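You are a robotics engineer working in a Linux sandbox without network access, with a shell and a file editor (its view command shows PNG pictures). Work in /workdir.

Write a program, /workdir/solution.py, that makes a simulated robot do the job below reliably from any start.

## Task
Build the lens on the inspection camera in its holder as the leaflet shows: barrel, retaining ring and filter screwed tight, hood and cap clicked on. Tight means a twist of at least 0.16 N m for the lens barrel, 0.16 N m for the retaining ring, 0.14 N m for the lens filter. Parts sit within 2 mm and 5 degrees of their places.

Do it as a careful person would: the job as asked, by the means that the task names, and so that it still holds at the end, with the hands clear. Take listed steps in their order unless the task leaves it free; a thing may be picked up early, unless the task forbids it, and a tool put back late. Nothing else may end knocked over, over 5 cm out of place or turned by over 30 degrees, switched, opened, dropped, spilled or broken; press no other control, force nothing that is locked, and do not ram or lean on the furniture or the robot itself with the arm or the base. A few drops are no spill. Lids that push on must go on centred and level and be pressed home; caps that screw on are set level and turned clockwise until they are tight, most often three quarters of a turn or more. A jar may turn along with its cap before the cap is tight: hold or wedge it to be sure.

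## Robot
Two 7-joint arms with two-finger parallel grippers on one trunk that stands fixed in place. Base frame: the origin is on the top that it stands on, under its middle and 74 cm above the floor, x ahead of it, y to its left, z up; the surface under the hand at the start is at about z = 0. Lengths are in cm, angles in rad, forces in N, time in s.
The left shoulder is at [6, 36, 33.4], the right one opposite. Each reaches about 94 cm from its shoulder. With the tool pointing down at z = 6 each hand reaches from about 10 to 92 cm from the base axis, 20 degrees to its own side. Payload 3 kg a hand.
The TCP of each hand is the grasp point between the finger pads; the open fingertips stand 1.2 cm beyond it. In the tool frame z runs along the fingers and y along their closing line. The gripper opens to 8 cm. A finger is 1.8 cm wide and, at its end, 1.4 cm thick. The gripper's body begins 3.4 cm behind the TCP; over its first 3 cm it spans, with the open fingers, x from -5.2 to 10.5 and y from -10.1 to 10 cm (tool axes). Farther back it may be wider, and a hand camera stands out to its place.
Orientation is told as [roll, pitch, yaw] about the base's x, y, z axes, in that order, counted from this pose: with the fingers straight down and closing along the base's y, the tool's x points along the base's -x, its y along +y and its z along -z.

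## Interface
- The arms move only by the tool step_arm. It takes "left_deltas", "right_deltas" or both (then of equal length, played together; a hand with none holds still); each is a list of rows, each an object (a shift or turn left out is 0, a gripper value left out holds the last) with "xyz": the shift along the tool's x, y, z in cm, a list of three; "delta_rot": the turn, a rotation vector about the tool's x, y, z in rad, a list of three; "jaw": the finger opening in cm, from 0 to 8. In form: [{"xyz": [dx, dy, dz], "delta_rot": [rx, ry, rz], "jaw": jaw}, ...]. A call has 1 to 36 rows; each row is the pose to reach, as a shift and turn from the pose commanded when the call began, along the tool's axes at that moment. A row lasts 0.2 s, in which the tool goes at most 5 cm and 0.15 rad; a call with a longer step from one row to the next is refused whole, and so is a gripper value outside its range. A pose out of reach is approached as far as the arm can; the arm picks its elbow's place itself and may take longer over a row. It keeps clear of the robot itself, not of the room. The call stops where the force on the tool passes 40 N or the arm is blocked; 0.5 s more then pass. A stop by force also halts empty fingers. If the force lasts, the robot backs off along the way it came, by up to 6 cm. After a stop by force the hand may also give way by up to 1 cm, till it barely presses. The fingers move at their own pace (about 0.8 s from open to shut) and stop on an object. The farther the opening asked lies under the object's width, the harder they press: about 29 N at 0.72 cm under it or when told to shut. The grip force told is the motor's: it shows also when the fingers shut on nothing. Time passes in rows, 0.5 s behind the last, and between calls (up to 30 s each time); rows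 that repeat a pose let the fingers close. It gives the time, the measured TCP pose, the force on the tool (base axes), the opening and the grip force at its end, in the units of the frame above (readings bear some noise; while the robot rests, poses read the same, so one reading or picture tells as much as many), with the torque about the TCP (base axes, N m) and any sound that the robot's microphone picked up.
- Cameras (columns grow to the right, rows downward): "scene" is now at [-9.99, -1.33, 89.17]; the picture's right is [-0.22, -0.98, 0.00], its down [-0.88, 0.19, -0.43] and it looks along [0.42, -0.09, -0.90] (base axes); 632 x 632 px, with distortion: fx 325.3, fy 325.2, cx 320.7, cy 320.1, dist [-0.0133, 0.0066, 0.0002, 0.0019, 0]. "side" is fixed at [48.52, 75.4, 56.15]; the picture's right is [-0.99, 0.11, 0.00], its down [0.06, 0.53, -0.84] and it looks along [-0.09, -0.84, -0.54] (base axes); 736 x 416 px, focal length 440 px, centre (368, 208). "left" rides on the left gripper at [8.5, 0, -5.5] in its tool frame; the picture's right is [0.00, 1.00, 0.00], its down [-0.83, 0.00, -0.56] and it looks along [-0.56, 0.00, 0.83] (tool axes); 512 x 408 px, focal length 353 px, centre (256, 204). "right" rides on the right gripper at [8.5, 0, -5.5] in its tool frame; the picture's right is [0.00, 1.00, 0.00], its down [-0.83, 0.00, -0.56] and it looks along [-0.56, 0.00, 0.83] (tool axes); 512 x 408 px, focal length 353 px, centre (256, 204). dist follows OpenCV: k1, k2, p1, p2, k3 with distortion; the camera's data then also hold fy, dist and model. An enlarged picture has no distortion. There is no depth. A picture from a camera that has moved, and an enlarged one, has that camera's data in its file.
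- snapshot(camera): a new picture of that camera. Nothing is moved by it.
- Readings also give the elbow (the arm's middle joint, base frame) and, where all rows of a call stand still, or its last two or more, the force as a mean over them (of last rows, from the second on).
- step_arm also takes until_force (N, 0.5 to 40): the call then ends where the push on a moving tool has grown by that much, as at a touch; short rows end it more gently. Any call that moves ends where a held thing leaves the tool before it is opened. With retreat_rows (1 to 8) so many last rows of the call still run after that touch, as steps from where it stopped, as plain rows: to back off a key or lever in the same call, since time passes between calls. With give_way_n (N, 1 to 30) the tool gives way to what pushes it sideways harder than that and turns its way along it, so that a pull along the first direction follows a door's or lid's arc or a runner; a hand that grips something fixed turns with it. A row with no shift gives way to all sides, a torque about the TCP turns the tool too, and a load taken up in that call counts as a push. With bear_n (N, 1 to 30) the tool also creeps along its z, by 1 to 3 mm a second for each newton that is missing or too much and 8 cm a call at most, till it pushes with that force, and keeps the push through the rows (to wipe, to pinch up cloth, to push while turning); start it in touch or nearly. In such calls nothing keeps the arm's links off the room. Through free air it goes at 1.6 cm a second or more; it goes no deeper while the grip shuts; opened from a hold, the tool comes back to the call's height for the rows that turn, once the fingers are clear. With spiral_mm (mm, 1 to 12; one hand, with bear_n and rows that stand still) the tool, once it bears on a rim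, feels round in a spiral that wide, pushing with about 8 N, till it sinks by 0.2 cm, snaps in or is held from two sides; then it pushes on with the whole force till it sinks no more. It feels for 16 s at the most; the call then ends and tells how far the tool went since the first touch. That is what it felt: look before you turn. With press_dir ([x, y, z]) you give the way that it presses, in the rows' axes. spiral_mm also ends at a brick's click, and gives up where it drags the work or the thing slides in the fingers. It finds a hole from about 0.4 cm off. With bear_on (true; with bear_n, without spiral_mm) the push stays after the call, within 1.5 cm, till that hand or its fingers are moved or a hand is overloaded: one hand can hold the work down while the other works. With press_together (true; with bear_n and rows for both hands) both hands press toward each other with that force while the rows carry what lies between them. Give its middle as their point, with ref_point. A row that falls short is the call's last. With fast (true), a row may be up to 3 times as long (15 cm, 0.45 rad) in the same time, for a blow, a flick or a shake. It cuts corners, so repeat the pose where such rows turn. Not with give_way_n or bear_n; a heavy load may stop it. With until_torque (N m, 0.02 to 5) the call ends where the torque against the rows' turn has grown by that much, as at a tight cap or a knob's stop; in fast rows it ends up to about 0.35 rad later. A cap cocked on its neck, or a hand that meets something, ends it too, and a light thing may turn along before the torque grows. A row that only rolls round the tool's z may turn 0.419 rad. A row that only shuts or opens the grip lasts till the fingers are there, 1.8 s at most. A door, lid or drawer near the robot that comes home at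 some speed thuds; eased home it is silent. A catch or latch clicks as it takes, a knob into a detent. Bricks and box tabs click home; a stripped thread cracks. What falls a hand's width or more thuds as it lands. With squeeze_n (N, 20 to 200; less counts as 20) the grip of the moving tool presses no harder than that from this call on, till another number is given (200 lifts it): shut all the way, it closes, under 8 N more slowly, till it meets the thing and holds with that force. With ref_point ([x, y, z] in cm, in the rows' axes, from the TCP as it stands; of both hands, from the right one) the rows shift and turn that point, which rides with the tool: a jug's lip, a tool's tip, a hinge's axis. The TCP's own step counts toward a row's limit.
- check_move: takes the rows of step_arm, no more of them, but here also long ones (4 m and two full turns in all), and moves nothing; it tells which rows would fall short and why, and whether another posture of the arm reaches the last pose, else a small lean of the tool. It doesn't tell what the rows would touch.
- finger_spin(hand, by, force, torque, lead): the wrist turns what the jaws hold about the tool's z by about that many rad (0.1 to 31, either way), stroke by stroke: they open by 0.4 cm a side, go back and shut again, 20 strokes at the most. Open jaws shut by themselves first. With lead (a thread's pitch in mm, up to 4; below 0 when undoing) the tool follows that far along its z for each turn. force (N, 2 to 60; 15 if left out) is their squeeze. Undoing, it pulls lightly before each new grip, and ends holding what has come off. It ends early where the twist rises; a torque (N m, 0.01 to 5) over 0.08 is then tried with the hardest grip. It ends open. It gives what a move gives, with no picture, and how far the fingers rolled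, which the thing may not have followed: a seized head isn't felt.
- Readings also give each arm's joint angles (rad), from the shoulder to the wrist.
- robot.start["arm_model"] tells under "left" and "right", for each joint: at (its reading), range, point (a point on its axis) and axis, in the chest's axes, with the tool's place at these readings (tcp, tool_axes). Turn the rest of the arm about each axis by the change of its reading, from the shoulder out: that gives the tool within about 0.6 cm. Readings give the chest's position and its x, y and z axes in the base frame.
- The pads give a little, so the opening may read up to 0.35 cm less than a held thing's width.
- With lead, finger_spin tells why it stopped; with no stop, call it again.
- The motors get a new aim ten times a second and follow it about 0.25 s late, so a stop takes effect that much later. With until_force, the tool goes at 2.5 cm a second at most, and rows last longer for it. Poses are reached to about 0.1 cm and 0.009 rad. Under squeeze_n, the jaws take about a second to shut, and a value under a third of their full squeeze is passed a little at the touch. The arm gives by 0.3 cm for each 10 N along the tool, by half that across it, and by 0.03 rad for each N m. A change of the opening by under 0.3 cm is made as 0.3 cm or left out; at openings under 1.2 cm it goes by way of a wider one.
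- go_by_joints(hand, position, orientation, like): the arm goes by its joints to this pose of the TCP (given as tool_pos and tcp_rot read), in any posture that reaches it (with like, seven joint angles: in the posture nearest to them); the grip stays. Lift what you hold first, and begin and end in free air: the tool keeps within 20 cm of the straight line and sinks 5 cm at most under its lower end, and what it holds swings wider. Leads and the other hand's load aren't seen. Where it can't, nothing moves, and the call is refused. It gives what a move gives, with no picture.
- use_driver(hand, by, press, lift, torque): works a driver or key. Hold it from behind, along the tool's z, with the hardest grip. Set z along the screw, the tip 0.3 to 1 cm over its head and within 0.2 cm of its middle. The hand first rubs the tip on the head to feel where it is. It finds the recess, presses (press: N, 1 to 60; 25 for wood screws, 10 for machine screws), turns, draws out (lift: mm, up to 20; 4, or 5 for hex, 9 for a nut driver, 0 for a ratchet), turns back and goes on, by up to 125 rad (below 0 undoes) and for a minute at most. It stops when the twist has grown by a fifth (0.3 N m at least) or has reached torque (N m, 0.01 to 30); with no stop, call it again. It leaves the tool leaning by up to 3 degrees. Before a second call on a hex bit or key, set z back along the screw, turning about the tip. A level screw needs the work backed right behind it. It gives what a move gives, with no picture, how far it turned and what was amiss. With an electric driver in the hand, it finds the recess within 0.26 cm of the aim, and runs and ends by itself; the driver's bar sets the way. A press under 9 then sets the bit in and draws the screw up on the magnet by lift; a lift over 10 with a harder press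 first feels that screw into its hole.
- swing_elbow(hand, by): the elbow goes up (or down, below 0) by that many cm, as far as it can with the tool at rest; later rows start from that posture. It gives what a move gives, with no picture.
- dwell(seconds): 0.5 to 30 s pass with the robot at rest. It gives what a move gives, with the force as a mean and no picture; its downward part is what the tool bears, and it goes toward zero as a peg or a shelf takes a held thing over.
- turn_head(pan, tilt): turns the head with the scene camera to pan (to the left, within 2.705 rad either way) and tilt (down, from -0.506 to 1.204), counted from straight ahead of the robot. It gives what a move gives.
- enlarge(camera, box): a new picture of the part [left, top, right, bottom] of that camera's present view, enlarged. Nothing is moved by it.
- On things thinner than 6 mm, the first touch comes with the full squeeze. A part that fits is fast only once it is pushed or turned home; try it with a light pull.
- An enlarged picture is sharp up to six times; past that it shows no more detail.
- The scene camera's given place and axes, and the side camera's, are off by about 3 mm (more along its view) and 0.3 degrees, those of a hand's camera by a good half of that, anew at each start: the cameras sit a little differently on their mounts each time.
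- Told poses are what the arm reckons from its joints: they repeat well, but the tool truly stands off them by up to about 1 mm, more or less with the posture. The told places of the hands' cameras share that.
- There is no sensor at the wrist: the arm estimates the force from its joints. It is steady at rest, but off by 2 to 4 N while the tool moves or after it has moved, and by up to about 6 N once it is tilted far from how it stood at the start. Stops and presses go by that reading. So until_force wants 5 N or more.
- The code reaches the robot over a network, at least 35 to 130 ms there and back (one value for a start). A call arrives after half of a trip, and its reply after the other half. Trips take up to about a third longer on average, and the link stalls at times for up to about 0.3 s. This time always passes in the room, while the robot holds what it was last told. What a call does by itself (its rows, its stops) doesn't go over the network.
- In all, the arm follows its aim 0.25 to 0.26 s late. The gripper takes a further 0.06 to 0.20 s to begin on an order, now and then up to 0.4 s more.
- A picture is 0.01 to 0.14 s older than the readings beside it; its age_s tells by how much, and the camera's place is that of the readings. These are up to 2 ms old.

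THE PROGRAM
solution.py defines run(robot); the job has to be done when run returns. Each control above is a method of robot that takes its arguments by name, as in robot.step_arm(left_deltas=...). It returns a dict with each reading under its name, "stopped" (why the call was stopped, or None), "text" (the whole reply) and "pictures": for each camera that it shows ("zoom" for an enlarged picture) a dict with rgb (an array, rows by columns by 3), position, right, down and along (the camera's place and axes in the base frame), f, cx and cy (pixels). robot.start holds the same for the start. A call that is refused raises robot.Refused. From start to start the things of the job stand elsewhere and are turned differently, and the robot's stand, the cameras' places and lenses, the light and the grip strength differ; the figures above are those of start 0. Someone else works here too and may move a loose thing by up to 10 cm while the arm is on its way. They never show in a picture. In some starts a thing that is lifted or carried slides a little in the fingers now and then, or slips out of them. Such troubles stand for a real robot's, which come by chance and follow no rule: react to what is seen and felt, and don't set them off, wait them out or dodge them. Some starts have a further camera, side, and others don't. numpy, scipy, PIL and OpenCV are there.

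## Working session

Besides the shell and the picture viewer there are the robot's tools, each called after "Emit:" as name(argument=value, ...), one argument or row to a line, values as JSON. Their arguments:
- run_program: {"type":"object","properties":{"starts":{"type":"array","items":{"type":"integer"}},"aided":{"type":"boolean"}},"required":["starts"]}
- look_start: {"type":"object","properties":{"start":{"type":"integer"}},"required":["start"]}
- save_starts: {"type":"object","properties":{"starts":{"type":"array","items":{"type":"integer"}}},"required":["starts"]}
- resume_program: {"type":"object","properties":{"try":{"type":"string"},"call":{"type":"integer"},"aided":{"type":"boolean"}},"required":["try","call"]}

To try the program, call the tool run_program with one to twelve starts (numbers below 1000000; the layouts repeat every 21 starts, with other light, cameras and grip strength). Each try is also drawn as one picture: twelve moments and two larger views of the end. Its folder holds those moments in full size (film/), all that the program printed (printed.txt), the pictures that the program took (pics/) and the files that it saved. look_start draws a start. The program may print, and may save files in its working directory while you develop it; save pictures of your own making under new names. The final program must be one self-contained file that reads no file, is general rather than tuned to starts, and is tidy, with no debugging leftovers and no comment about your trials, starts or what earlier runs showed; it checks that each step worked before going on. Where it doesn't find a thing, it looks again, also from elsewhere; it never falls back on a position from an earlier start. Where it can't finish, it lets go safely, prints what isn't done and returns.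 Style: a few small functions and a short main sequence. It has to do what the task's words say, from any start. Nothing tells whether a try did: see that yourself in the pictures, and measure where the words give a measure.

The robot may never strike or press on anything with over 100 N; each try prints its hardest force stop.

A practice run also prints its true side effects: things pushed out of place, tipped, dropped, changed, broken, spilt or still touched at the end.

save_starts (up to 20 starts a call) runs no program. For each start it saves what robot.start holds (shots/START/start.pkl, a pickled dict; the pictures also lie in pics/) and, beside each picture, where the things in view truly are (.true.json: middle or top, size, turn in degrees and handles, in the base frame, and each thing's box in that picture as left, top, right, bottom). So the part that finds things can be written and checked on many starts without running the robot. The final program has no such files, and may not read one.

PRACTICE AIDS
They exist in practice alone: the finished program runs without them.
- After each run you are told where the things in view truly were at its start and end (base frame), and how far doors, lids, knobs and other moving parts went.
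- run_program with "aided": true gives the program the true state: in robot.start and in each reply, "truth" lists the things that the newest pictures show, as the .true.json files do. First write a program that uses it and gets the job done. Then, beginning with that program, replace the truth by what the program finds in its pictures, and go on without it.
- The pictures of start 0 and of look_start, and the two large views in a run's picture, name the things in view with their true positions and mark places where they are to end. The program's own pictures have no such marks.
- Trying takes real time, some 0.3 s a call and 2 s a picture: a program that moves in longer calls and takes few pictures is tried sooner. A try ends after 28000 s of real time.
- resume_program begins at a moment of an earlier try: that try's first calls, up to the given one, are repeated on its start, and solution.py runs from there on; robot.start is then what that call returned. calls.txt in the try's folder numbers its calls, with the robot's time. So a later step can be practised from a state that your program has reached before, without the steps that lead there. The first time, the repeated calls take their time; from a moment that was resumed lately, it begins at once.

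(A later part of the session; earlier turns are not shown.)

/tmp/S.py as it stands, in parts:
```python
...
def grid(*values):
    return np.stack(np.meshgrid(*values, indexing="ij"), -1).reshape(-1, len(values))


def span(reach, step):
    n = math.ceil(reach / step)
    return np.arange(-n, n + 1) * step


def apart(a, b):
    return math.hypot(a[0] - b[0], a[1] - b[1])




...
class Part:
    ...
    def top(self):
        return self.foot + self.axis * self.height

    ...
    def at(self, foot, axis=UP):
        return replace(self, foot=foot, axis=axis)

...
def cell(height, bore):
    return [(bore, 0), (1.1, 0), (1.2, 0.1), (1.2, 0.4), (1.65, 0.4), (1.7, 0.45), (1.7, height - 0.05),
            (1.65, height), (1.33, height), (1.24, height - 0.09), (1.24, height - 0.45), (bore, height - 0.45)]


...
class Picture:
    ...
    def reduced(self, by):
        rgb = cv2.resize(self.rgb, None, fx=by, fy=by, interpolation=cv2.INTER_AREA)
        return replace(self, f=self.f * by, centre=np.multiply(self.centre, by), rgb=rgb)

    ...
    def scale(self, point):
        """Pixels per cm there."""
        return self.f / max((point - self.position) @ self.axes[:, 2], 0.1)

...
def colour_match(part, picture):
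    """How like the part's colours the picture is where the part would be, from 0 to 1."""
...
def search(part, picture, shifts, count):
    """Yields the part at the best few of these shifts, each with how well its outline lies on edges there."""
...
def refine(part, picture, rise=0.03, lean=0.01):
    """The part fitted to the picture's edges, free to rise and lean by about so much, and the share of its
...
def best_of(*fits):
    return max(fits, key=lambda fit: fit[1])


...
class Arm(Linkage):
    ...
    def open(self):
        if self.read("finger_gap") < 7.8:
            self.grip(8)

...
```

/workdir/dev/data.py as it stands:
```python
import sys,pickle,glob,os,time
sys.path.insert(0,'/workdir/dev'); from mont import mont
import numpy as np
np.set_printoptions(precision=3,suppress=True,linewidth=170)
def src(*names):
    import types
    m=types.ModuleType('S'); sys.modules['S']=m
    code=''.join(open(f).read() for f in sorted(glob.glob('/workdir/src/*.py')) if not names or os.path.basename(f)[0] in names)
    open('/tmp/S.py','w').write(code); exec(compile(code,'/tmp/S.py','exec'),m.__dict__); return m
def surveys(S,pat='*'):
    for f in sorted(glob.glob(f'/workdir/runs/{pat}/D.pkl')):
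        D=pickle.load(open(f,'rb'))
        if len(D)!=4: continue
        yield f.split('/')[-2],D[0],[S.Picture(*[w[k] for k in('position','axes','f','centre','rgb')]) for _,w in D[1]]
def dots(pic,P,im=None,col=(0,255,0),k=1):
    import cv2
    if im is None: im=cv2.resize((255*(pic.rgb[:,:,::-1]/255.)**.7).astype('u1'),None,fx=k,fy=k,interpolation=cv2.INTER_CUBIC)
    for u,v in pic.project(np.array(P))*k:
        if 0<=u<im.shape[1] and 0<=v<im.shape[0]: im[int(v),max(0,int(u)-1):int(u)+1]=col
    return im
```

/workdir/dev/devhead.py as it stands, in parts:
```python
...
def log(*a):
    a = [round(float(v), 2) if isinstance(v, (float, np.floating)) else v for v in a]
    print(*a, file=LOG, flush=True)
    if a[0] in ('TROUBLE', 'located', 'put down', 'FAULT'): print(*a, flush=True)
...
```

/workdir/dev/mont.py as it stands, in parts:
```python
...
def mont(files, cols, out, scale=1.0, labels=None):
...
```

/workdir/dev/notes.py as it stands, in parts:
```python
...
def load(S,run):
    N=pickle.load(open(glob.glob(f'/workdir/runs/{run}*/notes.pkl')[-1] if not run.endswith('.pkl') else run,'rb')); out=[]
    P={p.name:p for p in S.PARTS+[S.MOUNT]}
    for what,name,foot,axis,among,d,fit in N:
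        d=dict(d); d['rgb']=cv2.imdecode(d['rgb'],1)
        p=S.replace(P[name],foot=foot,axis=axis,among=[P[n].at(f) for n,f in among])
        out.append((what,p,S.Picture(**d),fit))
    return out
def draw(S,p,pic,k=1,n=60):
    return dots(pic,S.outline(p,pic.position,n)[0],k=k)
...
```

```bash
cd /workdir/runs/051_start79; sed -n 192,330p log.txt | cut -c1-280; cat /workdir/dev/notes.py
```

```text
STATE 8 call 921 clock 1602.2
take iris ring right twist -0.04 z [ 0.  0. -1.] jaw 6.2 awkward 0.0 [ 23.25 -17.16   2.7 ]
  [80] inspect iris ring 0.75 [-0.07  0.02  0.  ] [0. 0. 1.] | true [23.2, -17.2] [0.8, 2.2] 0 seen [ 23.18 -17.13] 0.8
  [81] inspect iris ring 0.67 [0.05 0.   0.  ] [0. 0. 1.] | true [23.2, -17.2] [0.8, 2.2] 0 seen [ 23.23 -17.13] 0.8
  down [0.03 0.02 0.04]
  gap 4.62 24.4
  refused [ 41.43 -31.41  17.01] [ 0.33 -0.2   0.    2.8   2.19  0.   -2.05]
FAULT drop iris ring [25.58  4.52 14.9 ] [-5.29 -2.6   0.  ]
   ~ 947 heard: thud
TROUBLE 948 Trouble('dropped (injected)')
no way to viewpoint right 40 46 45 10
no way to viewpoint right 22 50 90 0
no way to viewpoint right 24 54 0 55
located 35 [] [('iris ring', array([23.57,  2.14,  1.36]), array([ 0.09, -0.29,  0.95]), np.float64(0.46))]
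take iris ring left twist -0.46 z [-0.09  0.29 -0.95] jaw 6.2 awkward 1.0 [23.67  1.79  2.5 ]
  [82] inspect iris ring 0.72 [ 0.04 -0.48  1.33] [-0.19  0.24 -0.95] | true [23.4, 2.1] [-0.2, 3.0] 162 seen [23.42  2.02] 2.02
TROUBLE 1054 Trouble('the iris ring lies otherwise than it seemed')
take iris ring right twist -0.43 z [ 0.    0.53 -0.85] jaw 6.2 awkward 6.5 [23.42  2.02  3.24]
  [83] inspect iris ring 0.47 [0.02 0.1  0.06] [-0.18  0.25 -0.95] | true [23.4, 2.1] [-0.2, 3.0] 162 seen [23.44  2.13] 2.07
  [84] inspect iris ring 0.38 [-0.01  0.03 -0.01] [-0.19  0.25 -0.95] | true [23.4, 2.1] [-0.2, 3.0] 162 seen [23.43  2.16] 2.06
  down [ 0.05  0.03 -0.06]
  gap 0.0 18.2
TROUBLE 1069 Trouble('the fingers missed the iris ring')
  [85] seat iris ring 0.26 [-0.03  0.04 -0.03] [-0.13 -0.3 ] | true [24.2, 2.3] [0.0, 1.4] 180 seen [30.8   7.24] 5.27
  [86] seat iris ring 0.29 [-0.07  0.06 -0.05] [ 0.96 -0.62] | true [24.2, 2.3] [0.0, 1.4] 180 seen [30.76  7.26] 5.25
STATE 9 call 1083 clock 1849.3
take scale ring right twist 1.13 z [ 0.  0. -1.] jaw 6.12 awkward 0.0 [ 12.75 -11.66   1.7 ]
  [87] inspect scale ring 0.81 [-0.07  0.07  0.  ] [0. 0. 1.] | true [12.6, -11.6] [0.0, 1.2] 0 seen [ 12.69 -11.59] 0.0
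  [88] inspect scale ring 0.75 [-0.02 -0.    0.  ] [0. 0. 1.] | true [12.6, -11.6] [0.0, 1.2] 0 seen [ 12.67 -11.59] 0.0
  down [ 0.03 -0.02 -0.05]
  gap 4.61 24.5
  [89] held scale ring 0.79 [-0.04  0.01 -0.01] [ 0.45 -0.22  0.  ] | free 0.81 [-0.03  0.01 -0.02] [ 0.41 -0.23  0.  ] gap 4.61 | true [33.3, 11.5] [14.2, 15.4] 0 seen [33.32 11.53] 14.18
  [90] top lens barrel 0.42 [-0.    0.01 -0.  ] | true [30.8, 7.2] [4.4, 12.6] 0 seen [30.81  7.22] 4.4
  lowered [0.01 0.01 1.39] [ 0.9 -1.4 -1.4] gap 4.61
  [91] seat scale ring 0.29 [-0.06 -0.04 -0.03] [-0.21 -0.17] | true [30.8, 7.2] [5.3, 6.5] 0 seen [30.76  7.16] 6.67
  [92] seat scale ring 0.3 [-0.06 -0.03 -0.02] [-0.09 -0.39] | true [30.8, 7.2] [5.3, 6.5] 0 seen [30.76  7.18] 6.68
  [93] seat scale ring 0.35 [-0.03 -0.04 -0.02] [-0.47 -0.24] | true [30.8, 7.2] [5.3, 6.5] 0 seen [30.79  7.16] 6.68
  gap 3.98 25.0
TROUBLE 1123 Trouble('the scale ring did not go home')
no way to viewpoint right 40 46 45 10
no way to viewpoint right 22 50 90 0
no way to viewpoint right 24 54 0 55
located 30 [] [('scale ring', array([24.32,  2.4 ,  0.6 ]), array([0., 0., 1.]), np.float64(0.52))]
take retaining ring left twist 0.59 z [ 0.  0. -1.] jaw 6.18 awkward 0.0 [20.95  5.7   1.7 ]
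  [94] inspect retaining ring 0.62 [-0.06 -0.08  0.  ] [0. 0. 1.] | true [20.9, 5.7] [0.0, 2.0] 0 seen [20.88  5.62] 0.0
  [95] inspect retaining ring 0.65 [0.   0.02 0.  ] [0. 0. 1.] | true [20.9, 5.7] [0.0, 2.0] 0 seen [20.89  5.64] 0.0
  down [ 0.03 -0.   -0.02]
  gap 4.62 24.3
  [96] held retaining ring 0.62 [-0.03 -0.02  0.02] [ 0.5  -0.01  0.  ] | free 0.64 [-0.04 -0.02  0.02] [ 0.53 -0.02  0.  ] gap 4.62 | true [20.9, 5.7] [2.5, 4.4] 0 seen [20.9   5.64] 2.45
  [97] held retaining ring 0.57 [-0.07  0.02  0.01] [0.5  0.02 0.  ] | free 0.59 [-0.08  0.02  0.02] [0.53 0.03 0.  ] gap 4.62 | true [48.0, 40.1] [2.0, 4.0] 0 seen [48.06 40.01] 1.97
put down -0.0 [-0. -0. -1.] [47.99 40.01  1.7 ] axis [-0. -0.  1.] fall 0
   ! 1240 step_arm stopped in row 8 (left hand): touch
  set [-0.05 -0.02 -0.01]
take scale ring left twist -0.67 z [ 0.12  0.66 -0.74] jaw 6.12 awkward 4.47 [24.23  1.9   1.84]
  [98] inspect scale ring 0.59 [-0.08 -0.12  1.14] [-0.03  0.02  1.  ] | true [30.8, 7.2] [5.3, 6.5] 0 seen [24.22  2.28] 1.14
  [99] inspect scale ring 0.35 [ 0.04  0.11 -0.77] [-0.11  0.15  0.98] | true [30.8, 7.2] [5.3, 6.5] 0 seen [24.21  2.47] 0.37
  down [-0.01 -0.03  0.01]
  gap 4.59 24.1
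  [100] held scale ring 0.4 [ 0.2  -0.01 -0.  ] [-0.6  -0.71 -0.72] | free 0.54 [ 0.54 -0.   -0.59] [ 8.18 -0.32 13.5 ] gap 4.59 | true [30.8, 7.2] [5.3, 6.5] 0 seen [24.22  2.62] 3.04
  [101] held scale ring 0.36 [-0.11 -0.09 -0.  ] [-0.17 -0.81 -0.19] | free 0.56 [ 0.09  0.03 -0.32] [-5.48 -0.77 -5.83] gap 4.54 | true [30.8, 7.2] [5.3, 6.5] 0 seen [50.15 28.04] 1.92
put down 1.56 [-0.11 -0.67 -0.73] [50.07 28.45  1.67] axis [0. 0. 1.] fall 0.34
   ! 1266 step_arm stopped in row 3 (left hand): touch
  set [0.06 0.02 0.82]
TROUBLE 1266 Trouble('something is in the way of the scale ring')
  [102] held scale ring 0.6 [-0.02 -0.01  0.  ] [-0.23  0.31 -0.22] | free 0.61 [-0.03 -0.01  0.01] [-0.1   0.23 -0.09] gap 4.54 | true [30.8, 7.2] [5.3, 6.5] 0 seen [49.94 27.99] 4.53
  [103] held scale ring 0.64 [ 0.03  0.02 -0.01] [-0.14  0.53 -0.13] | free 0.65 [ 0.03  0.02 -0.01] [-0.19  0.9  -0.18] gap 4.54 | true [30.8, 7.2] [5.3, 6.5] 0 seen [54.03 31.97] 2.28
put down 1.56 [-0.04 -0.68 -0.73] [54.03 32.45  1.67] axis [0. 0. 1.] fall 0.34
   ! 1276 step_arm stopped in row 4 (left hand): touch
  set [-0.   -0.06  0.82]
TROUBLE 1276 Trouble('something is in the way of the scale ring')
  [104] held scale ring 0.66 [-0.01  0.01 -0.  ] [-0.24  1.04 -0.23] | free 0.66 [-0.01  0.01 -0.  ] [-0.24  1.04 -0.23] gap 4.54 | true [30.8, 7.2] [5.3, 6.5] 0 seen [53.96 31.97] 4.52
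  [105] held scale ring 0.36 [-0.24 -0.02 -0.04] [0.55 0.04 0.52] | free 0.58 [ 0.06 -0.04 -0.03] [ 0.56 -1.05  0.56] gap 4.54 | true [30.8, 7.2] [5.3, 6.5] 0 seen [57.96 44.18] 2.11
put down 1.56 [ 0.12 -0.67 -0.73] [57.88 44.45  1.67] axis [-0.  0.  1.] fall 0.41
   ! 1286 step_arm stopped in row 4 (left hand): touch
  set [0.02 0.04 0.87]
TROUBLE 1286 Trouble('something is in the way of the scale ring')
  [106] held scale ring 0.36 [-0.31 -0.08 -0.  ] [-1.77  0.05 -1.58] | free 0.47 [-0.03  0.03 -0.25] [-9.41  2.98 -7.05] gap 4.54 | true [30.8, 7.2] [5.3, 6.5] 0 seen [58.02 44.22] 4.24
  [107] held scale ring 0.3 [-0.07  0.09  0.01] [-0.42 -0.92 -0.36] | free 0.43 [ 0.17  0.26 -0.15] [-2.28 -2.25 -1.9 ] gap 4.54 | true [30.8, 7.2] [5.3, 6.5] 0 seen [58.   37.82] 2.12
put down -2.62 [ 0.52  0.38 -0.77] [57.8  37.99  1.85] axis [-0. -0.  1.] fall 0.58
   ! 1299 step_arm stopped in row 4 (left hand): touch
  set [ 0.   -0.06  0.79]
TROUBLE 1299 Trouble('something is in the way of the scale ring')
  [108] held scale ring 0.4 [0.01 0.02 0.02] [-0.61 -0.04 -0.5 ] | free 0.46 [ 0.34 -0.18 -0.18] [-5.62  1.47 -4.22] gap 4.54 | true [30.8, 7.2] [5.3, 6.5] 0 seen [58.02 37.92] 4.47
  [109] held scale ring 0.38 [-0.02  0.05  0.06] [-0.09  0.9  -0.13] | free 0.45 [ 0.31 -0.07 -0.17] [-7.05  6.93 -5.01] gap 4.54 | true [30.8, 7.2] [5.3, 6.5] 0 seen [57.96 29.91] 2.5
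put down 2.09 [ 0.29 -0.57 -0.77] [58.04 30.22  1.85] axis [0. 0. 1.] fall 0.51
   ! 1313 step_arm stopped in row 4 (left hand): touch
  set [ 0.06 -0.04  0.78]
TROUBLE 1313 Trouble('something is in the way of the scale ring')
  [110] held scale ring 0.39 [ 0.31 -0.18 -0.02] [ 1.2  -0.68  1.09] | free 0.61 [ 0.12 -0.22  0.19] [1.24 2.85 0.94] gap 4.54 | true [30.8, 7.2] [5.3, 6.5] 0 seen [58.24 29.83] 4.67
  [111] held scale ring 0.5 [-0.01  0.03 -0.02] [1.44 1.63 1.15] | free 0.6 [ 0.    0.04 -0.04] [0.94 3.14 0.68] gap 4.54 | true [30.8, 7.2] [5.3, 6.5] 0 seen [57.99 41.96] 2.42
put down 1.56 [ 0.12 -0.63 -0.77] [57.88 42.4   1.85] axis [-0. -0.  1.] fall 0.49
   ! 1324 step_arm stopped in row 5 (left hand): touch
  set [-0.01 -0.04  0.77]
TROUBLE 1324 Trouble('something is in the way of the scale ring')
  [112] held scale ring 0.4 [-0.36 -0.   -0.03] [-1.74  1.12 -1.46] | free 0.52 [-2.11 -0.    1.46] [15.15  3.43 19.48] gap 4.54 | true [30.8, 7.2] [5.3, 6.5] 0 seen [57.9  42.29] 4.28
  [113] held scale ring 0.35 [-0.06 -0.    0.03] [-0.93  0.94 -0.82] | free 0.47 [ 0.33  0.11 -0.31] [-7.83  8.2  -5.36] gap 4.54 | true [30.8, 7.2] [5.3, 6.5] 0 seen [58.03 33.96] 2.16
put down 2.09 [ 0.34 -0.55 -0.77] [57.9  34.04  1.85] axis [-0.  0.  1.] fall 0.21
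   ! 1335 step_arm stopped in row 5 (left hand): touch
  set [-0.01 -0.03  0.71]
TROUBLE 1335 Trouble('something is in the way of the scale ring')
  [114] held scale ring 0.47 [ 0.38 -0.03  0.01] [1.94 0.93 1.63] | free 0.6 [ 0.43 -0.02 -0.02] [1.53 2.93 1.2 ] gap 4.54 | true [30.8, 7.2] [5.3, 6.5] 0 seen [58.11 33.66] 4.71
  [115] held scale ring 0.51 [-0.03 -0.02 -0.05] [1.6  1.46 1.3 ] | free 0.55 [ 0.01 -0.02 -0.07] [1.16 2.17 0.89] gap 4.54 | true [30.8, 7.2] [5.3, 6.5] 0 seen [57.98 28.05] 2.49
put down 2.09 [ 0.27 -0.58 -0.77] [57.78 28.32  1.85] axis [ 0. -0.  1.] fall 0.51
   ! 1345 step_arm stopped in row 5 (left hand): touch
  set [-0.01 -0.02  0.72]
TROUBLE 1345 Trouble('something is in the way of the scale ring')
  [116] held scale ring 0.55 [-0.01  0.01  0.05] [1.49 1.74 1.19] | free 0.57 [-0.    0.01  0.05] [1.56 3.36 1.23] gap 4.54 | true [30.8, 7.2] [5.3, 6.5] 0 seen [57.96 27.87] 4.45
  [117] held scale ring 0.33 [ 0.29 -0.17  0.  ] [-0.02 -2.04  0.19] | free 0.46 [ 0.13 -0.05 -0.16] [ 7.53 -6.91  8.89] gap 4.54 | true [30.8, 7.2] [5.3, 6.5] 0 seen [58.12 38.21] 2.69
put down -2.61 [ 0.52  0.38 -0.77] [57.63 37.44  1.85] axis [0. 0. 1.] fall 0.66
   ! 1358 step_arm stopped in row 5 (left hand): touch
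  set [ 0.02 -0.07  0.7 ]
take scale ring left twist -0.39 z [ 0.  0. -1.] jaw 6.12 awkward 0.0 [58.  38.   1.7]
  [118] inspect scale ring 0.1 [-1.49  0.01  2.36] [ 0.94 -0.35  0.  ]
TROUBLE 1368 Trouble('the scale ring is not where it was')
no way to viewpoint right 40 46 45 10
no way to viewpoint right 22 50 90 0
no way to viewpoint right 24 54 0 55
located 30 [] [('scale ring', array([18.57,  0.49,  2.62]), array([ 0.07, -0.89,  0.46]), np.float64(0.43))]
take scale ring right twist -0.41 z [-0.03  0.45 -0.89] jaw 6.12 awkward 3.06 [18.57  0.5   2.62]
  [119] inspect scale ring 0.08 [ 1.61 -1.52  0.01] [-0.02 -1.    0.  ]
TROUBLE 1467 Trouble('the scale ring is not where it was')
  [120] seat scale ring 0.29 [-0.04  0.01 -0.02] [-0.46 -1.06]
STATE 10 call 1477 clock 2397.2
take focus ring right twist -0.08 z [ 0.  0. -1.] jaw 6.24 awkward 0.0 [ 33.45 -28.31   3.8 ]
  [121] inspect focus ring 0.69 [-0.08  0.03  0.  ] [0. 0. 1.]
  [122] inspect focus ring 0.76 [-0.    0.02  0.  ] [0. 0. 1.]
  down [ 0.01 -0.01  0.  ]
  gap 4.68 25.1
  refused [45.25  3.33 17.25] [ 0.42  0.21  0.4   2.37  0.97  0.27 -0.84]
  [123] held focus ring 0.7 [-0.   -0.   -0.02] [-0.01  0.16  0.  ] | free 0.73 [ 0.   -0.   -0.02] [0.04 0.17 0.  ] gap 4.68
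  [124] top lens barrel 0.51 [-0.02  0.03 -0.  ]
  lowered [ 0.03  0.   -0.22] [ 1.6 -0.2 -1. ] gap 4.68
  [125] seat focus ring 0.34 [ 0.02 -0.03  0.46] [-0.15 -0.39]
  [126] seat focus ring 0.24 [ 0.04 -0.04 -0.02] [-0.06  0.2 ]
  [127] seat focus ring 0.28 [-0.3  -0.34 -0.06] [0.39 0.58]
  gap 4.58 24.6
TROUBLE 1516 Trouble('the focus ring did not go home')
  [128] held focus ring 0.22 [-0.01 -0.01 -0.  ] [-0.1  0.   0. ] | free 0.7 [-0.05  0.    1.39] [ 0.56 -0.17  0.  ] gap 4.58
  [129] held focus ring 0.72 [ 0.01  0.04 -0.02] [ 0.47 -0.33  0.  ] | free 0.73 [ 0.02  0.04 -0.02] [ 0.06 -0.16  0.  ] gap 4.58
# usage: notes.py run idx... -> out/n.png
from data import *
import cv2
def load(S,run):
    N=pickle.load(open(glob.glob(f'/workdir/runs/{run}*/notes.pkl')[-1] if not run.endswith('.pkl') else run,'rb')); out=[]
    P={p.name:p for p in S.PARTS+[S.MOUNT]}
    for what,name,foot,axis,among,d,fit in N:
        d=dict(d); d['rgb']=cv2.imdecode(d['rgb'],1)
        p=S.replace(P[name],foot=foot,axis=axis,among=[P[n].at(f) for n,f in among])
        out.append((what,p,S.Picture(**d),fit))
    return out
def draw(S,p,pic,k=1,n=60):
    return dots(pic,S.outline(p,pic.position,n)[0],k=k)
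if __name__=='__main__':
    S=src(); N=load(S,sys.argv[1]); sc=float(os.environ.get('SC',1)); cols=int(os.environ.get('COLS',3))
    I=[int(i) for i in sys.argv[2:]] or range(len(N))
    mont([draw(S,N[i][1],N[i][2]) if not os.environ.get('RAW') else dots(N[i][2],[N[i][1].top]) for i in I],cols,'/workdir/out/n.png',sc,[f'{i} {N[i][0]} {N[i][1].name} {N[i][3]:.2f}' for i in I])
```

```bash
cd /workdir/runs/051_start62; grep -n "FAULT\|TROUBLE\|STATE" log.txt | cut -c1-200 | head -40; n=$(grep -n "STATE 7 " log.txt | cut -d: -f1); sed -n "$n,+95p" log.txt | cut -c1-270
```

```text
1:FAULT {'second lens cell': 'drop', 'dust cap': 'drop', 'focus ring': 'drop', np.str_('lens hood'): 'off'}
17:STATE 0 call 193 clock 194.0
28:STATE 1 call 225 clock 231.6
48:STATE 2 call 278 clock 293.6
65:FAULT drop second lens cell [ 23.41 -12.01   9.31] [-2.36 -4.23  0.  ]
66:TROUBLE 335 Trouble('dropped (injected)')
79:TROUBLE 484 Trouble('the second lens cell lies otherwise than it seemed')
109:STATE 3 call 576 clock 889.9
116:TROUBLE 597 Trouble('the right arm was stopped: stopped (right hand): the held thing left the tool; the commanded pose is now the measured one')
120:TROUBLE 719 Trouble('the aperture stop lies otherwise than it seemed')
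131:STATE 4 call 747 clock 1386.5
142:STATE 5 call 776 clock 1419.2
152:STATE 6 call 806 clock 1458.5
163:STATE 7 call 838 clock 1499.8
180:TROUBLE 886 Trouble('the right arm was stopped: stopped (right hand): the held thing left the tool; the commanded pose is now the measured one')
195:TROUBLE 1025 Trouble('the lens barrel does not go in')
213:TROUBLE 1060 Trouble('the lens barrel does not go in')
232:STATE 8 call 1107 clock 2096.7
253:STATE 9 call 1167 clock 2179.4
260:TROUBLE 1187 Trouble('the right arm was stopped: stopped (right hand): the held thing left the tool; the commanded pose is now the measured one')
281:STATE 10 call 1347 clock 2515.4
289:TROUBLE 1367 Trouble('the right arm was stopped: stopped (right hand): the held thing left the tool; the commanded pose is now the measured one')
296:FAULT drop focus ring [19.95 -6.05 15.96] [-5.83  1.71  0.  ]
298:TROUBLE 1490 Trouble('dropped (injected)')
319:STATE 11 call 1648 clock 3097.5
334:STATE 12 call 1690 clock 3273.3
348:STATE 13 call 1723 clock 3401.6
357:FAULT entry off lens hood
361:FAULT blind lens hood was True True
363:TROUBLE 1758 Trouble('the lens hood did not go home')
381:STATE 14 call 1803 clock 3508.8
387:FAULT drop dust cap [27.78 -1.35 18.74] [1.97 6.41 0.  ]
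389:TROUBLE 1828 Trouble('dropped (injected)')
402:TROUBLE 1963 Trouble('the dust cap lies otherwise than it seemed')
415:TROUBLE 2000 Trouble('the dust cap lies otherwise than it seemed')
421:TROUBLE 2013 Trouble('the dust cap lies otherwise than it seemed')
435:STATE 15 call 2043 clock 3815.7
436:STATE end call 2046 clock 3819.1
STATE 7 call 838 clock 1499.8
take lens barrel right twist -1.64 z [ 0.07  0.5  -0.87] jaw 6.16 awkward 2.4 [ 46.91 -44.31   2.14]
  [73] inspect lens barrel 0.5 [0.04 0.09 0.  ] [-0.12 -0.99 -0.04] | true [47.2, -42.2] [-0.3, 4.8] 93 seen [ 47.27 -42.14] 2.42
  [74] inspect lens barrel 0.49 [ 0.   -0.02  0.  ] [-0.12 -0.99 -0.04] | true [47.2, -42.2] [-0.3, 4.8] 93 seen [ 47.27 -42.17] 2.42
  down [ 0.01 -0.03 -0.02]
  gap 4.03 24.8
  [75] held lens barrel 0.68 [-0.07 -0.04  0.1 ] [-0.16  0.04 -0.31] | free 0.68 [-0.07 -0.04  0.1 ] [-0.16  0.04 -0.31] gap 4.03 | true [47.2, -42.2] [2.2, 7.3] 93 seen [ 47.25 -42.02] 4.88
  [76] held lens barrel 0.72 [ 0.06 -0.02 -0.02] [-0.04  0.1  -0.07] | free 0.72 [ 0.06 -0.02 -0.02] [-0.03  0.1  -0.07] gap 4.03 | true [50.0, -43.9] [2.1, 10.3] 0 seen [ 50.01 -43.97] 2.05
put down 2.62 [ 0.83  0.3  -0.47] [ 50.01 -44.04   6.27] axis [-0.  0.  1.] fall 0
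   ! 867 step_arm stopped in row 8 (right hand): touch
  set [-0.05  0.04 -0.05]
take lens barrel right twist -0.88 z [ 0.  0. -1.] jaw 6.16 awkward 0.0 [ 50.  -44.    7.2]
  [77] inspect lens barrel 0.65 [0.04 0.01 0.  ] [0. 0. 1.] | true [49.9, -44.0] [0.0, 8.2] 0 seen [ 50.04 -43.99] 0.0
  [78] inspect lens barrel 0.64 [-0.    0.03  0.  ] [0. 0. 1.] | true [49.9, -44.0] [0.0, 8.2] 0 seen [ 50.04 -43.96] 0.0
  down [0.   0.01 0.03]
  gap 3.99 24.5
   ! 886 go_by_joints stopped (right hand): the held thing left the tool; the commanded pose is now the measured one
TROUBLE 886 Trouble('the right arm was stopped: stopped (right hand): the held thing left the tool; the commanded pose is now the measured one')
located 36 [] [('lens barrel', array([ 46.82, -43.41,   4.1 ]), array([0., 0., 1.]), np.float64(0.55)), ('dust cap', array([31.27,  5.41,  1.45]), array([0., 0., 1.]), np.float64(0.7))]
take lens barrel right twist 1.04 z [ 0.  0. -1.] jaw 6.16 awkward 0.0 [ 46.82 -43.41   7.2 ]
  [79] inspect lens barrel 0.58 [ 0.08 -0.08  0.  ] [0. 0. 1.] | true [46.8, -43.4] [0.0, 8.2] 0 seen [ 46.9  -43.49] 0.0
  [80] inspect lens barrel 0.55 [-0.01 -0.    0.  ] [0. 0. 1.] | true [46.8, -43.4] [0.0, 8.2] 0 seen [ 46.89 -43.5 ] 0.0
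  down [-0.01  0.08  0.03]
  gap 4.03 25.0
  [81] held lens barrel 0.57 [ 0.05 -0.01  0.04] [-0.14  0.14  0.  ] | free 0.6 [ 0.04 -0.01  0.07] [-0.35  0.15  0.  ] gap 4.03 | true [26.2, -2.8] [14.2, 22.4] 0 seen [26.26 -2.62] 14.19
  [82] top front lens cell 0.42 [ 0.1  -0.54 -0.  ] | true [25.8, -8.0] [11.1, 12.7] 0 seen [25.97 -8.27] 11.1
   ! 1023 step_arm stopped in row 5 (right hand): touch
  lowered [0.06 0.02 8.23] [-1.  -0.1  0.6] gap 4.03
   ! 1024 step_arm stopped in row 5 (right hand): touch
  lowered [ 0.05 -0.04  8.22] [ 0.   0.5 -0.3] gap 4.03
   ! 1025 step_arm stopped in row 5 (right hand): touch
  lowered [0.05 0.01 8.21] [-1.4  0.9 -1.9] gap 4.03
TROUBLE 1025 Trouble('the lens barrel does not go in')
  [83] held lens barrel 0.54 [-0.09 -0.01  0.01] [ 0.23 -0.07 -0.  ] | free 0.56 [-0.09 -0.01  0.03] [ 0.09 -0.07 -0.  ] gap 4.03 | true [25.9, -8.4] [15.0, 23.2] 0 seen [25.96 -8.22] 14.94
  [84] held lens barrel 0.6 [ 0.05 -0.03 -0.03] [-0.04 -0.02 -0.  ] | free 0.6 [ 0.05 -0.03 -0.03] [-0.   -0.02 -0.  ] gap 4.03 | true [27.8, 13.9] [2.8, 11.0] 0 seen [27.98 14.05] 2.77
put down 0.0 [-0. -0. -1.] [27.94 13.95  8.04] axis [0. 0. 1.] fall 0
  set [-0.    0.03 -0.03]
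take lens barrel right twist -0.24 z [ 0.  0. -1.] jaw 6.16 awkward 0.0 [28. 14.  8.]
  [85] inspect lens barrel 0.63 [-0.07  0.08  0.  ] [0. 0. 1.] | true [27.8, 13.9] [0.8, 9.0] 0 seen [27.93 14.08] 0.8
  [86] inspect lens barrel 0.67 [-0.01  0.01  0.  ] [0. 0. 1.] | true [27.8, 13.9] [0.8, 9.0] 0 seen [27.92 14.09] 0.8
  down [0.06 0.01 0.07]
  gap 4.06 25.0
  [87] held lens barrel 0.45 [ 0.02 -0.02  0.04] [-0.1   0.17  0.  ] | free 0.5 [ 0.01 -0.02  0.08] [-0.31  0.16  0.  ] gap 4.06 | true [30.2, -5.7] [14.2, 22.5] 0 seen [30.37 -5.65] 14.21
  [88] top front lens cell 0.45 [-0.32 -0.52 -0.  ] | true [25.8, -7.9] [11.1, 12.7] 0 seen [25.54 -8.26] 11.1
   ! 1058 step_arm stopped in row 6 (right hand): touch
  lowered [0.08 0.14 8.19] [ 0.8 -1.4 -0.7] gap 4.06
   ! 1059 step_arm stopped in row 4 (right hand): touch
  lowered [0.08 0.1  8.19] [-0.5  0.4  0.7] gap 4.06
   ! 1060 step_arm stopped in row 6 (right hand): touch
  lowered [0.06 0.15 8.17] [-0.9 -0.4 -0.4] gap 4.06
TROUBLE 1060 Trouble('the lens barrel does not go in')
  [89] held lens barrel 0.53 [-0.14  0.03  0.03] [ 1.04 -0.11  0.  ] | free 0.56 [-0.15  0.03  0.06] [ 0.89 -0.1   0.  ] gap 4.06 | true [25.5, -8.3] [15.0, 23.3] 1 seen [25.6  -8.18] 15.01
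  [90] held lens barrel 0.56 [-0.01 -0.01  0.01] [-0.25 -0.05 -0.  ] | free 0.56 [-0.01 -0.01  0.01] [-0.26 -0.05 -0.  ] gap 4.06 | true [45.9, -49.9] [2.1, 10.3] 0 seen [ 45.99 -50.02] 2.01
put down 0.0 [-0.01  0.   -1.  ] [ 45.97 -49.99   7.31] axis [ 0. -0.  1.] fall 0
   ! 1072 step_arm stopped in row 8 (right hand): touch
  set [ 0.02  0.03 -0.1 ]
take lens barrel right twist 1.76 z [ 0.  0. -1.] jaw 6.16 awkward 0.0 [ 46.  -50.    7.2]
  [91] inspect lens barrel 0.63 [-0.16  0.06  0.  ] [0. 0. 1.] | true [45.9, -49.9] [0.0, 8.2] 0 seen [ 45.84 -49.94] 0.0
  [92] inspect lens barrel 0.59 [-0.02 -0.03  0.  ] [0. 0. 1.] | true [45.9, -49.9] [0.0, 8.2] 0 seen [ 45.83 -49.96] 0.0
  down [-0.02  0.02  0.03]
  gap 4.06 25.3
  [93] held lens barrel 0.61 [ 0.01 -0.02  0.02] [-0.15  0.04  0.  ] | free 0.61 [ 0.   -0.02  0.03] [-0.18  0.04  0.  ] gap 4.06 | true [23.7, -3.3] [14.2, 22.4] 0 seen [23.7  -3.14] 14.21
  [94] top front lens cell 0.63 [ 0.02 -0.05 -0.  ] | true [25.8, -7.9] [11.1, 12.7] 0 seen [25.89 -7.78] 11.1
   ! 1100 step_arm stopped in row 22 (right hand): touch
  lowered [-0.02  0.09  0.3 ] [-0.6  0.   0.3] gap 4.03
  [95] seat lens barrel 0.49 [ 0.01  0.02 -0.03] [-0.45  0.4 ] | true [25.8, -7.8] [4.7, 12.9] 0 seen [25.84 -7.69] 4.67
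  spin 13.0 6 gap 6.14 [-0.05  0.05 -0.25] [ 0.8 -0.4]
   ! 1107 finger_spin the twist at the wrist rose to the torque asked for
  spin 11.94 7 gap 6.17 [-0.04  0.05 -0.2 ] [-0.2  0. ]
STATE 8 call 1107 clock 2096.7
take iris ring right twist -2.57 z [-0.15  0.09 -0.98] jaw 6.2 awkward 3.35 [ 23.44 -35.23   2.69]
  [96] inspect iris ring 0.71 [-0.04 -0.02  0.  ] [0. 0. 1.] | true [23.4, -35.3] [0.8, 2.2] 0 seen [ 23.4  -35.25] 0.8
  [97] inspect iris ring 0.7 [-0.03  0.02  0.  ] [0. 0. 1.] | true [23.4, -35.3] [0.8, 2.2] 0 seen [ 23.38 -35.23] 0.8
  down [ 0.02  0.04 -0.02]
  gap 4.59 24.8
  [98] held iris ring 0.41 [0.13 0.06 0.04] [ 0.81 -1.14 -0.12] | free 0.53 [-0.03 -0.02  0.13] [-0.5  -0.03  0.09] gap 4.59 | true [23.5, -35.3] [3.4, 4.8] 0 seen [ 23.45 -35.35] 3.3
  refused [ 40.29 -51.48  14.67] [-0.44 -0.03  0.33  2.78  1.69 -0.14 -0.68]
  refused [ 45.9  -52.24  21.41] [-0.2  -0.2   0.    2.8   1.17  0.   -1.52]
  [99] held iris ring 0.59 [-0.01  0.05 -0.02] [ 0.43 -0.26 -0.07] | free 0.63 [ 0.    0.05 -0.03] [ 0.4  -0.27 -0.07] gap 4.59 | true [45.9, -43.9] [2.0, 3.5] 1 seen [ 46.04 -43.93] 1.99
put down -0.52 [ 0.16  0.05 -0.99] [ 45.96 -44.02   1.93] axis [-0.  0.  1.] fall 0
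  set [-0.01  0.02 -0.03]
take iris ring right twist -0.72 z [ 0.  0. -1.] jaw 6.2 awkward 0.0 [ 46.  -44.    1.9]
  [100] inspect iris ring 0.71 [-0.04 -0.04  0.  ] [0. 0. 1.] | true [45.9, -44.0] [0.0, 1.4] 0 seen [ 45.96 -44.04] 0.0
  [101] inspect iris ring 0.65 [0.   0.01 0.  ] [0. 0. 1.] | true [45.9, -44.0] [0.0, 1.4] 0 seen [ 45.96 -44.03] 0.0
  down [ 0.05  0.01 -0.02]
  gap 4.65 24.1
  [102] held iris ring 0.59 [-0.01 -0.03  0.02] [0.74 0.11 0.01] | free 0.62 [ 0.   -0.03  0.01] [0.72 0.16 0.01] gap 4.65 | true [28.6, -3.8] [14.2, 15.6] 0 seen [28.7  -3.67] 14.14
  [103] top lens barrel 0.51 [-0.02 -0.01 -0.  ] | true [25.8, -7.8] [4.4, 12.6] 0 seen [25.84 -7.76] 4.4
  lowered [0.01 0.01 2.59] [-0.3 -0.4 -0.5] gap 4.65
  [104] seat iris ring 0.65 [-0.01 -0.02 -0.01] [0.09 0.8 ] | true [25.8, -7.8] [5.3, 6.7] 0 seen [25.86 -7.75] 5.29
STATE 9 call 1167 clock 2179.4
take scale ring right twist 0.28 z [ 0.  0. -1.] jaw 6.12 awkward 0.0 [ 29.35 -58.33   1.7 ]
  [105] inspect scale ring 0.76 [ 0.05 -0.28  0.  ] [0. 0. 1.] | true [29.4, -58.6] [0.0, 1.2] 0 seen [ 29.4  -58.61] 0.0
  [106] inspect scale ring 0.76 [-0.02 -0.01  0.  ] [0. 0. 1.] | true [29.4, -58.6] [0.0, 1.2] 0 seen [ 29.38 -58.62] 0.0
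  down [-0.03 -0.03 -0.05]
  gap 4.59 24.0
```

```bash
cd /workdir/dev; COLS=3 python3 notes.py 051_start62 82 88 94; cp ../out/n.png /tmp/a.png;  RAW=1 COLS=3 python3 notes.py 051_start62 82 88 94; python3 -c "
import cv2,numpy as np
cv2.imwrite('/tmp/m.png',np.vstack([cv2.imread('/tmp/a.png'),cv2.imread('/workdir/out/n.png')]))"
```

```text
(no output)
```

View /tmp/m.png

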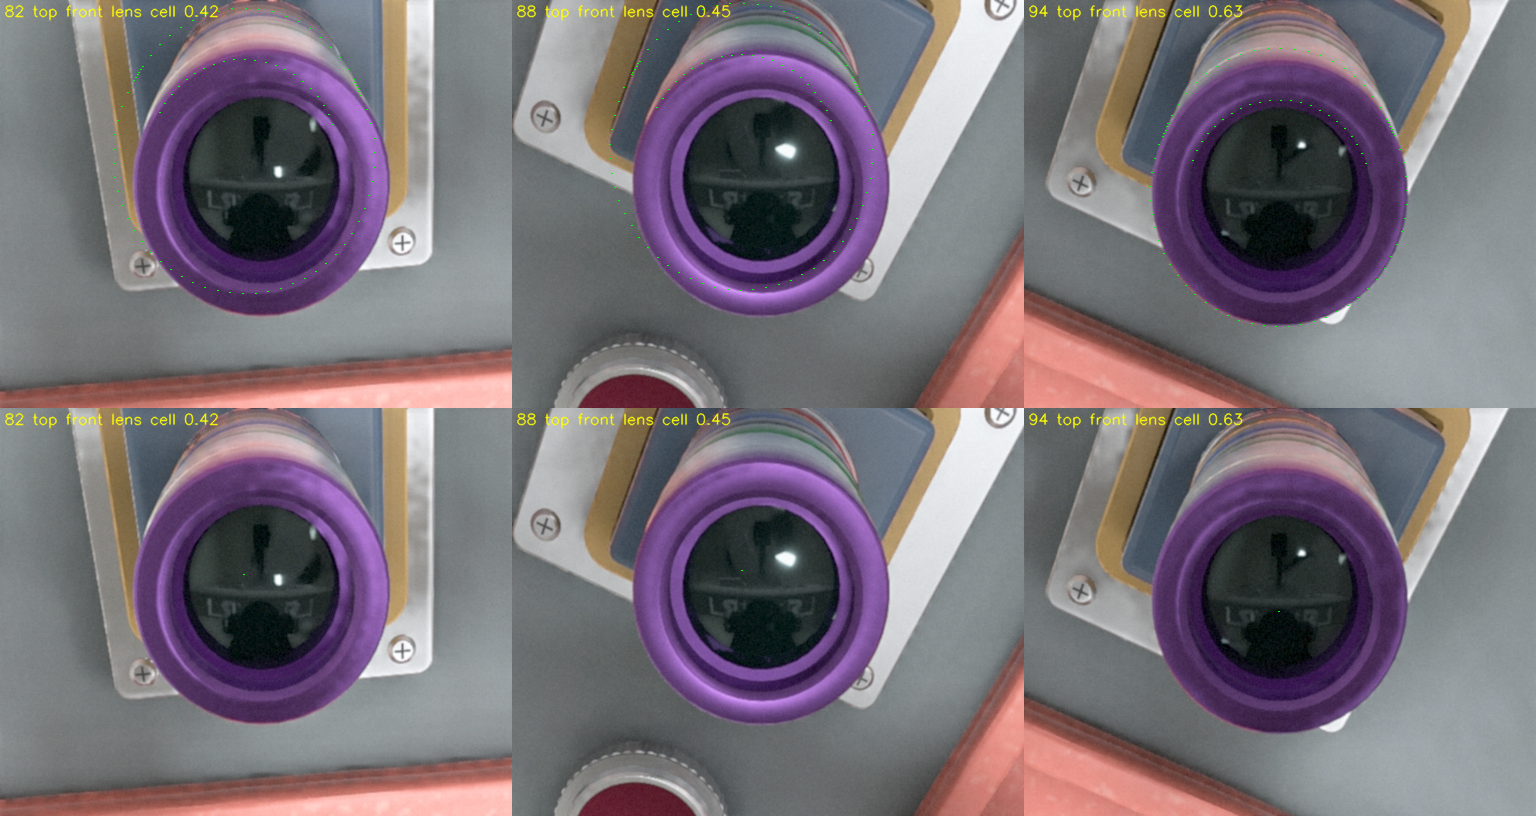

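```bash
cd /workdir/dev; cat > t86.py <<'E'
from data import *
import notes
S=src(); N=notes.load(S,'051_start62'); ims=[];labs=[]
for i in (82,88,94):
    what,p,pic,fit=N[i]
    for among in (p.among,()):
        ax=p.among[0].foot[:2]; e=S.replace(p,foot=np.r_[ax,p.seat],axis=S.UP,among=among)
        G=S.grid(S.span(.5,.05),S.span(.5,.05),[0]); coarse=pic.reduced(min(1,13/pic.scale(e.middle)))
        print(i,'axis',ax,len(among))
        for g,f in [(e,0),*S.search(e,coarse,G,6)]:
            q,f2=S.refine(g,pic,**S.LEVEL); print('   ',g.foot[:2]-ax,round(f,2),'->',q.foot[:2]-ax,round(f2,2),round(S.colour_match(q,pic),2))
    q,_=S.refine(e.at(np.r_[N[94][1].foot[:2],p.seat]),pic,**S.LEVEL)
    ims.append(notes.draw(S,q,pic,n=150)); labs.append(str(i))
mont(ims,3,'/tmp/m.png',1,labs)
E
python3 t86.py
```

```text
82 axis [25.862 -7.737] 6
    [0. 0.] 0 -> [-0.072 -0.056] 0.33 1.0
    [-0.05 -0.1 ] 0.86 -> [-0.064 -0.083] 0.29 1.0
    [-0.15 -0.3 ] 0.84 -> [-0.096 -0.261] 0.35 1.0
    [ 0.1 -0.5] 0.72 -> [ 0.104 -0.536] 0.42 1.0
    [-0.25 -0.1 ] 0.71 -> [-0.183 -0.097] 0.31 1.0
    [ 0.05 -0.3 ] 0.71 -> [-0.021 -0.275] 0.39 1.0
    [-0.35 -0.3 ] 0.69 -> [-0.376 -0.292] 0.31 1.0
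82 axis [25.862 -7.737] 0
    [0. 0.] 0 -> [-0.072 -0.056] 0.33 1.0
    [-0.05 -0.1 ] 0.86 -> [-0.064 -0.083] 0.29 1.0
    [-0.15 -0.3 ] 0.84 -> [-0.096 -0.261] 0.35 1.0
    [ 0.1 -0.5] 0.72 -> [ 0.104 -0.536] 0.42 1.0
    [-0.25 -0.1 ] 0.71 -> [-0.183 -0.097] 0.31 1.0
    [ 0.05 -0.3 ] 0.71 -> [-0.021 -0.275] 0.39 1.0
    [-0.35 -0.3 ] 0.69 -> [-0.376 -0.292] 0.31 1.0
88 axis [25.862 -7.737] 6
    [0. 0.] 0 -> [ 0.021 -0.071] 0.36 1.0
    [-0.2 -0.2] 0.82 -> [-0.157 -0.156] 0.41 1.0
    [ 0.  -0.1] 0.8 -> [ 0.016 -0.113] 0.38 1.0
    [-0.15 -0.4 ] 0.71 -> [-0.164 -0.411] 0.3 1.0
    [-0.4  -0.15] 0.7 -> [-0.43  -0.131] 0.38 0.99
    [-0.2  0. ] 0.69 -> [-0.138 -0.011] 0.27 1.0
    [-0.35 -0.45] 0.65 -> [-0.324 -0.524] 0.45 0.99
88 axis [25.862 -7.737] 0
    [0. 0.] 0 -> [ 0.021 -0.071] 0.36 1.0
    [-0.2 -0.2] 0.82 -> [-0.157 -0.156] 0.41 1.0
    [ 0.  -0.1] 0.8 -> [ 0.016 -0.113] 0.38 1.0
    [-0.15 -0.4 ] 0.71 -> [-0.164 -0.411] 0.3 1.0
    [-0.4  -0.15] 0.7 -> [-0.43  -0.131] 0.38 0.99
    [-0.2  0. ] 0.69 -> [-0.138 -0.011] 0.27 1.0
    [-0.35 -0.45] 0.65 -> [-0.324 -0.524] 0.45 0.99
94 axis [25.862 -7.737] 6
    [0. 0.] 0 -> [ 0.023 -0.048] 0.63 1.0
    [0. 0.] 0.89 -> [ 0.023 -0.048] 0.63 1.0
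    [ 0.05 -0.2 ] 0.79 -> [ 0.025 -0.106] 0.31 1.0
    [ 0.35 -0.4 ] 0.74 -> [ 0.381 -0.379] 0.44 0.67
    [ 0.2  -0.05] 0.69 -> [ 0.139 -0.098] 0.37 1.0
    [ 0.  -0.4] 0.68 -> [-0.    -0.407] 0.41 1.0
    [-0.15 -0.15] 0.67 -> [-0.137 -0.128] 0.32 1.0
94 axis [25.862 -7.737] 0
    [0. 0.] 0 -> [ 0.023 -0.048] 0.63 1.0
    [0. 0.] 0.89 -> [ 0.023 -0.048] 0.63 1.0
    [ 0.05 -0.2 ] 0.79 -> [ 0.025 -0.106] 0.31 1.0
    [ 0.35 -0.4 ] 0.74 -> [ 0.381 -0.379] 0.44 0.67
    [ 0.2  -0.05] 0.69 -> [ 0.139 -0.098] 0.37 1.0
    [ 0.  -0.4] 0.68 -> [-0.    -0.407] 0.41 1.0
    [-0.15 -0.15] 0.67 -> [-0.137 -0.128] 0.32 1.0
```

View /tmp/m.png

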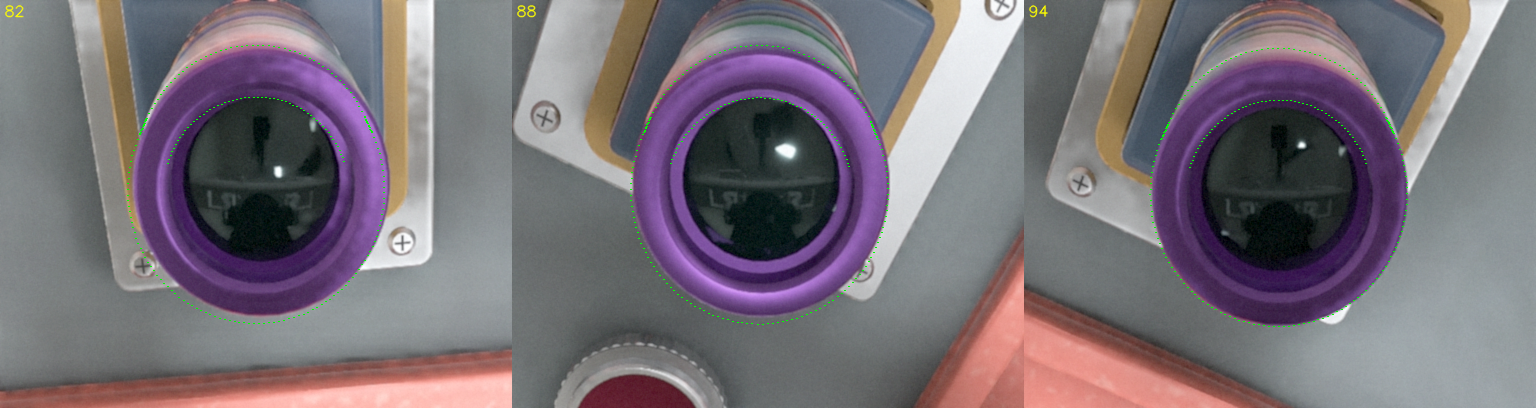

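```bash
cd /workdir/dev; cat > t87.py <<'E'
from data import *
import re,cv2
S=src(); num=lambda s:np.array([float(v) for v in s.replace(',',' ').split()])
P={p.name:p for p in S.PARTS}; C=[]
for f in sorted(glob.glob('/workdir/runs/04[5-7]*/log.txt')+glob.glob('/workdir/runs/051*/log.txt')):
    try: N=pickle.load(open(f.replace('log.txt','notes.pkl'),'rb'))
    except Exception: continue
    for l in open(f):
        m=re.match(r"\s+\[(\d+)\] top (.*?) [\d.]+ \[(.*?)\].*true \[(.*?)\] \[(.*?)\] (\d+) seen",l)
        if m and int(m[1])<len(N) and m[2] in P and P[m[2]].radius<2:
            what,name,foot,axis,among,d,fit=N[int(m[1])]
            C.append((f.split('/')[-2],int(m[1]),name,foot,foot[:2]-num(m[3])[:2],num(m[4]),fit,d))
pickle.dump(C,open('/tmp/tops.pkl','wb'))
E=np.array([np.linalg.norm(c[3][:2]-c[5]) for c in C]); print(len(C),np.quantile(E,[.5,.9,.95,.99]))
for c,e in zip(C,E):
    if e>0.2: print(c[0],c[1],c[2],round(e,2),round(c[6],2),c[3][:2]-c[5])
E
python3 t87.py
```

```text
141 [0.078 0.128 0.143 0.303]
046_start41 65 front lens cell 0.28 0.43 [-0.26  -0.097]
051_start62 82 front lens cell 0.32 0.42 [ 0.166 -0.273]
051_start62 88 front lens cell 0.45 0.45 [-0.261 -0.361]
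```

```bash
cd /workdir/dev; cat > t88.py <<'E'
from data import *
import cv2,collections
from multiprocessing import Pool
cv2.setNumThreads(1)
S=src(); P={p.name:p for p in S.PARTS}; C=[c for c in pickle.load(open('/tmp/tops.pkl','rb')) if 'cell' in c[2]]
C=[c for i,c in enumerate(C) if 'front' in c[2] or i%3==0]
G=S.grid(S.span(.5,.05),S.span(.5,.05),[0])
def variants(p):
    h=p.height
    yield 'A',p,S.LEVEL
    yield 'bore',S.replace(p,profile=S.cell(h,.9)),S.LEVEL
    yield 'band',S.replace(p,bands=[(.9,h-.45)]),S.LEVEL
    yield 'free',p,dict(rise=.05,lean=.02)
    yield 'band free',S.replace(p,bands=[(.9,h-.45)]),dict(rise=.05,lean=.02)
    yield 'band2 free',S.replace(p,bands=[(.9,h-.45),(1.24,h-.45)]),dict(rise=.05,lean=.02)
def one(c):
    run,i,name,foot,axis,true,fit,d=c; d=dict(d); d['rgb']=cv2.imdecode(d['rgb'],1); pic=S.Picture(**d); out={}
    for k,p,fr in variants(P[name]):
        e=p.at(np.r_[axis,p.seat]); coarse=pic.reduced(min(1,13/pic.scale(e.middle)))
        F=[S.refine(g,pic,**fr) for g in [e]+[g for g,_ in S.search(e,coarse,G,6)]]
        q,f=S.best_of(*F); err=np.linalg.norm(q.top[:2]-true)
        out[k]=err,f,max([f2 for q2,f2 in F if S.apart(q2.top,true)>.22]+[0])/max([f2 for q2,f2 in F if S.apart(q2.top,true)<.17]+[.01]),*(q.top[:2]-true)
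    return out
with Pool(2) as pool: R=pool.map(one,C)
for k in R[0]:
    v=np.array([r[k] for r in R]); print(f'{k:12s}',len(v),'err',np.quantile(v[:,0],[.5,.9,1]),'fit',np.quantile(v[:,1],[0,.1,.5]),'false/true',np.quantile(v[:,2],[.5,.9,.95,1]),'n>.2',(v[:,0]>.2).sum())
E
time python3 t88.py
```

```text
A            41 err [0.069 0.121 0.181] fit [0.409 0.61  0.723] false/true [ 0.495  0.745  0.83  30.653] n>.2 0
bore         41 err [0.082 0.356 0.588] fit [0.34  0.413 0.557] false/true [ 0.684  1.047  1.157 47.04 ] n>.2 6
band         41 err [0.076 0.144 0.199] fit [0.38  0.461 0.566] false/true [0.619 0.869 0.923 1.04 ] n>.2 0
free         41 err [0.076 0.118 0.233] fit [0.425 0.721 0.801] false/true [ 0.464  0.584  0.889 29.569] n>.2 1
band free    41 err [0.075 0.14  0.2  ] fit [0.375 0.556 0.611] false/true [0.585 0.802 0.964 1.034] n>.2 0
band2 free   41 err [0.073 0.115 0.422] fit [0.379 0.422 0.582] false/true [0.637 0.91  0.95  1.151] n>.2 2
real	0m10.455s
user	0m18.561s
sys	0m0.151s
```

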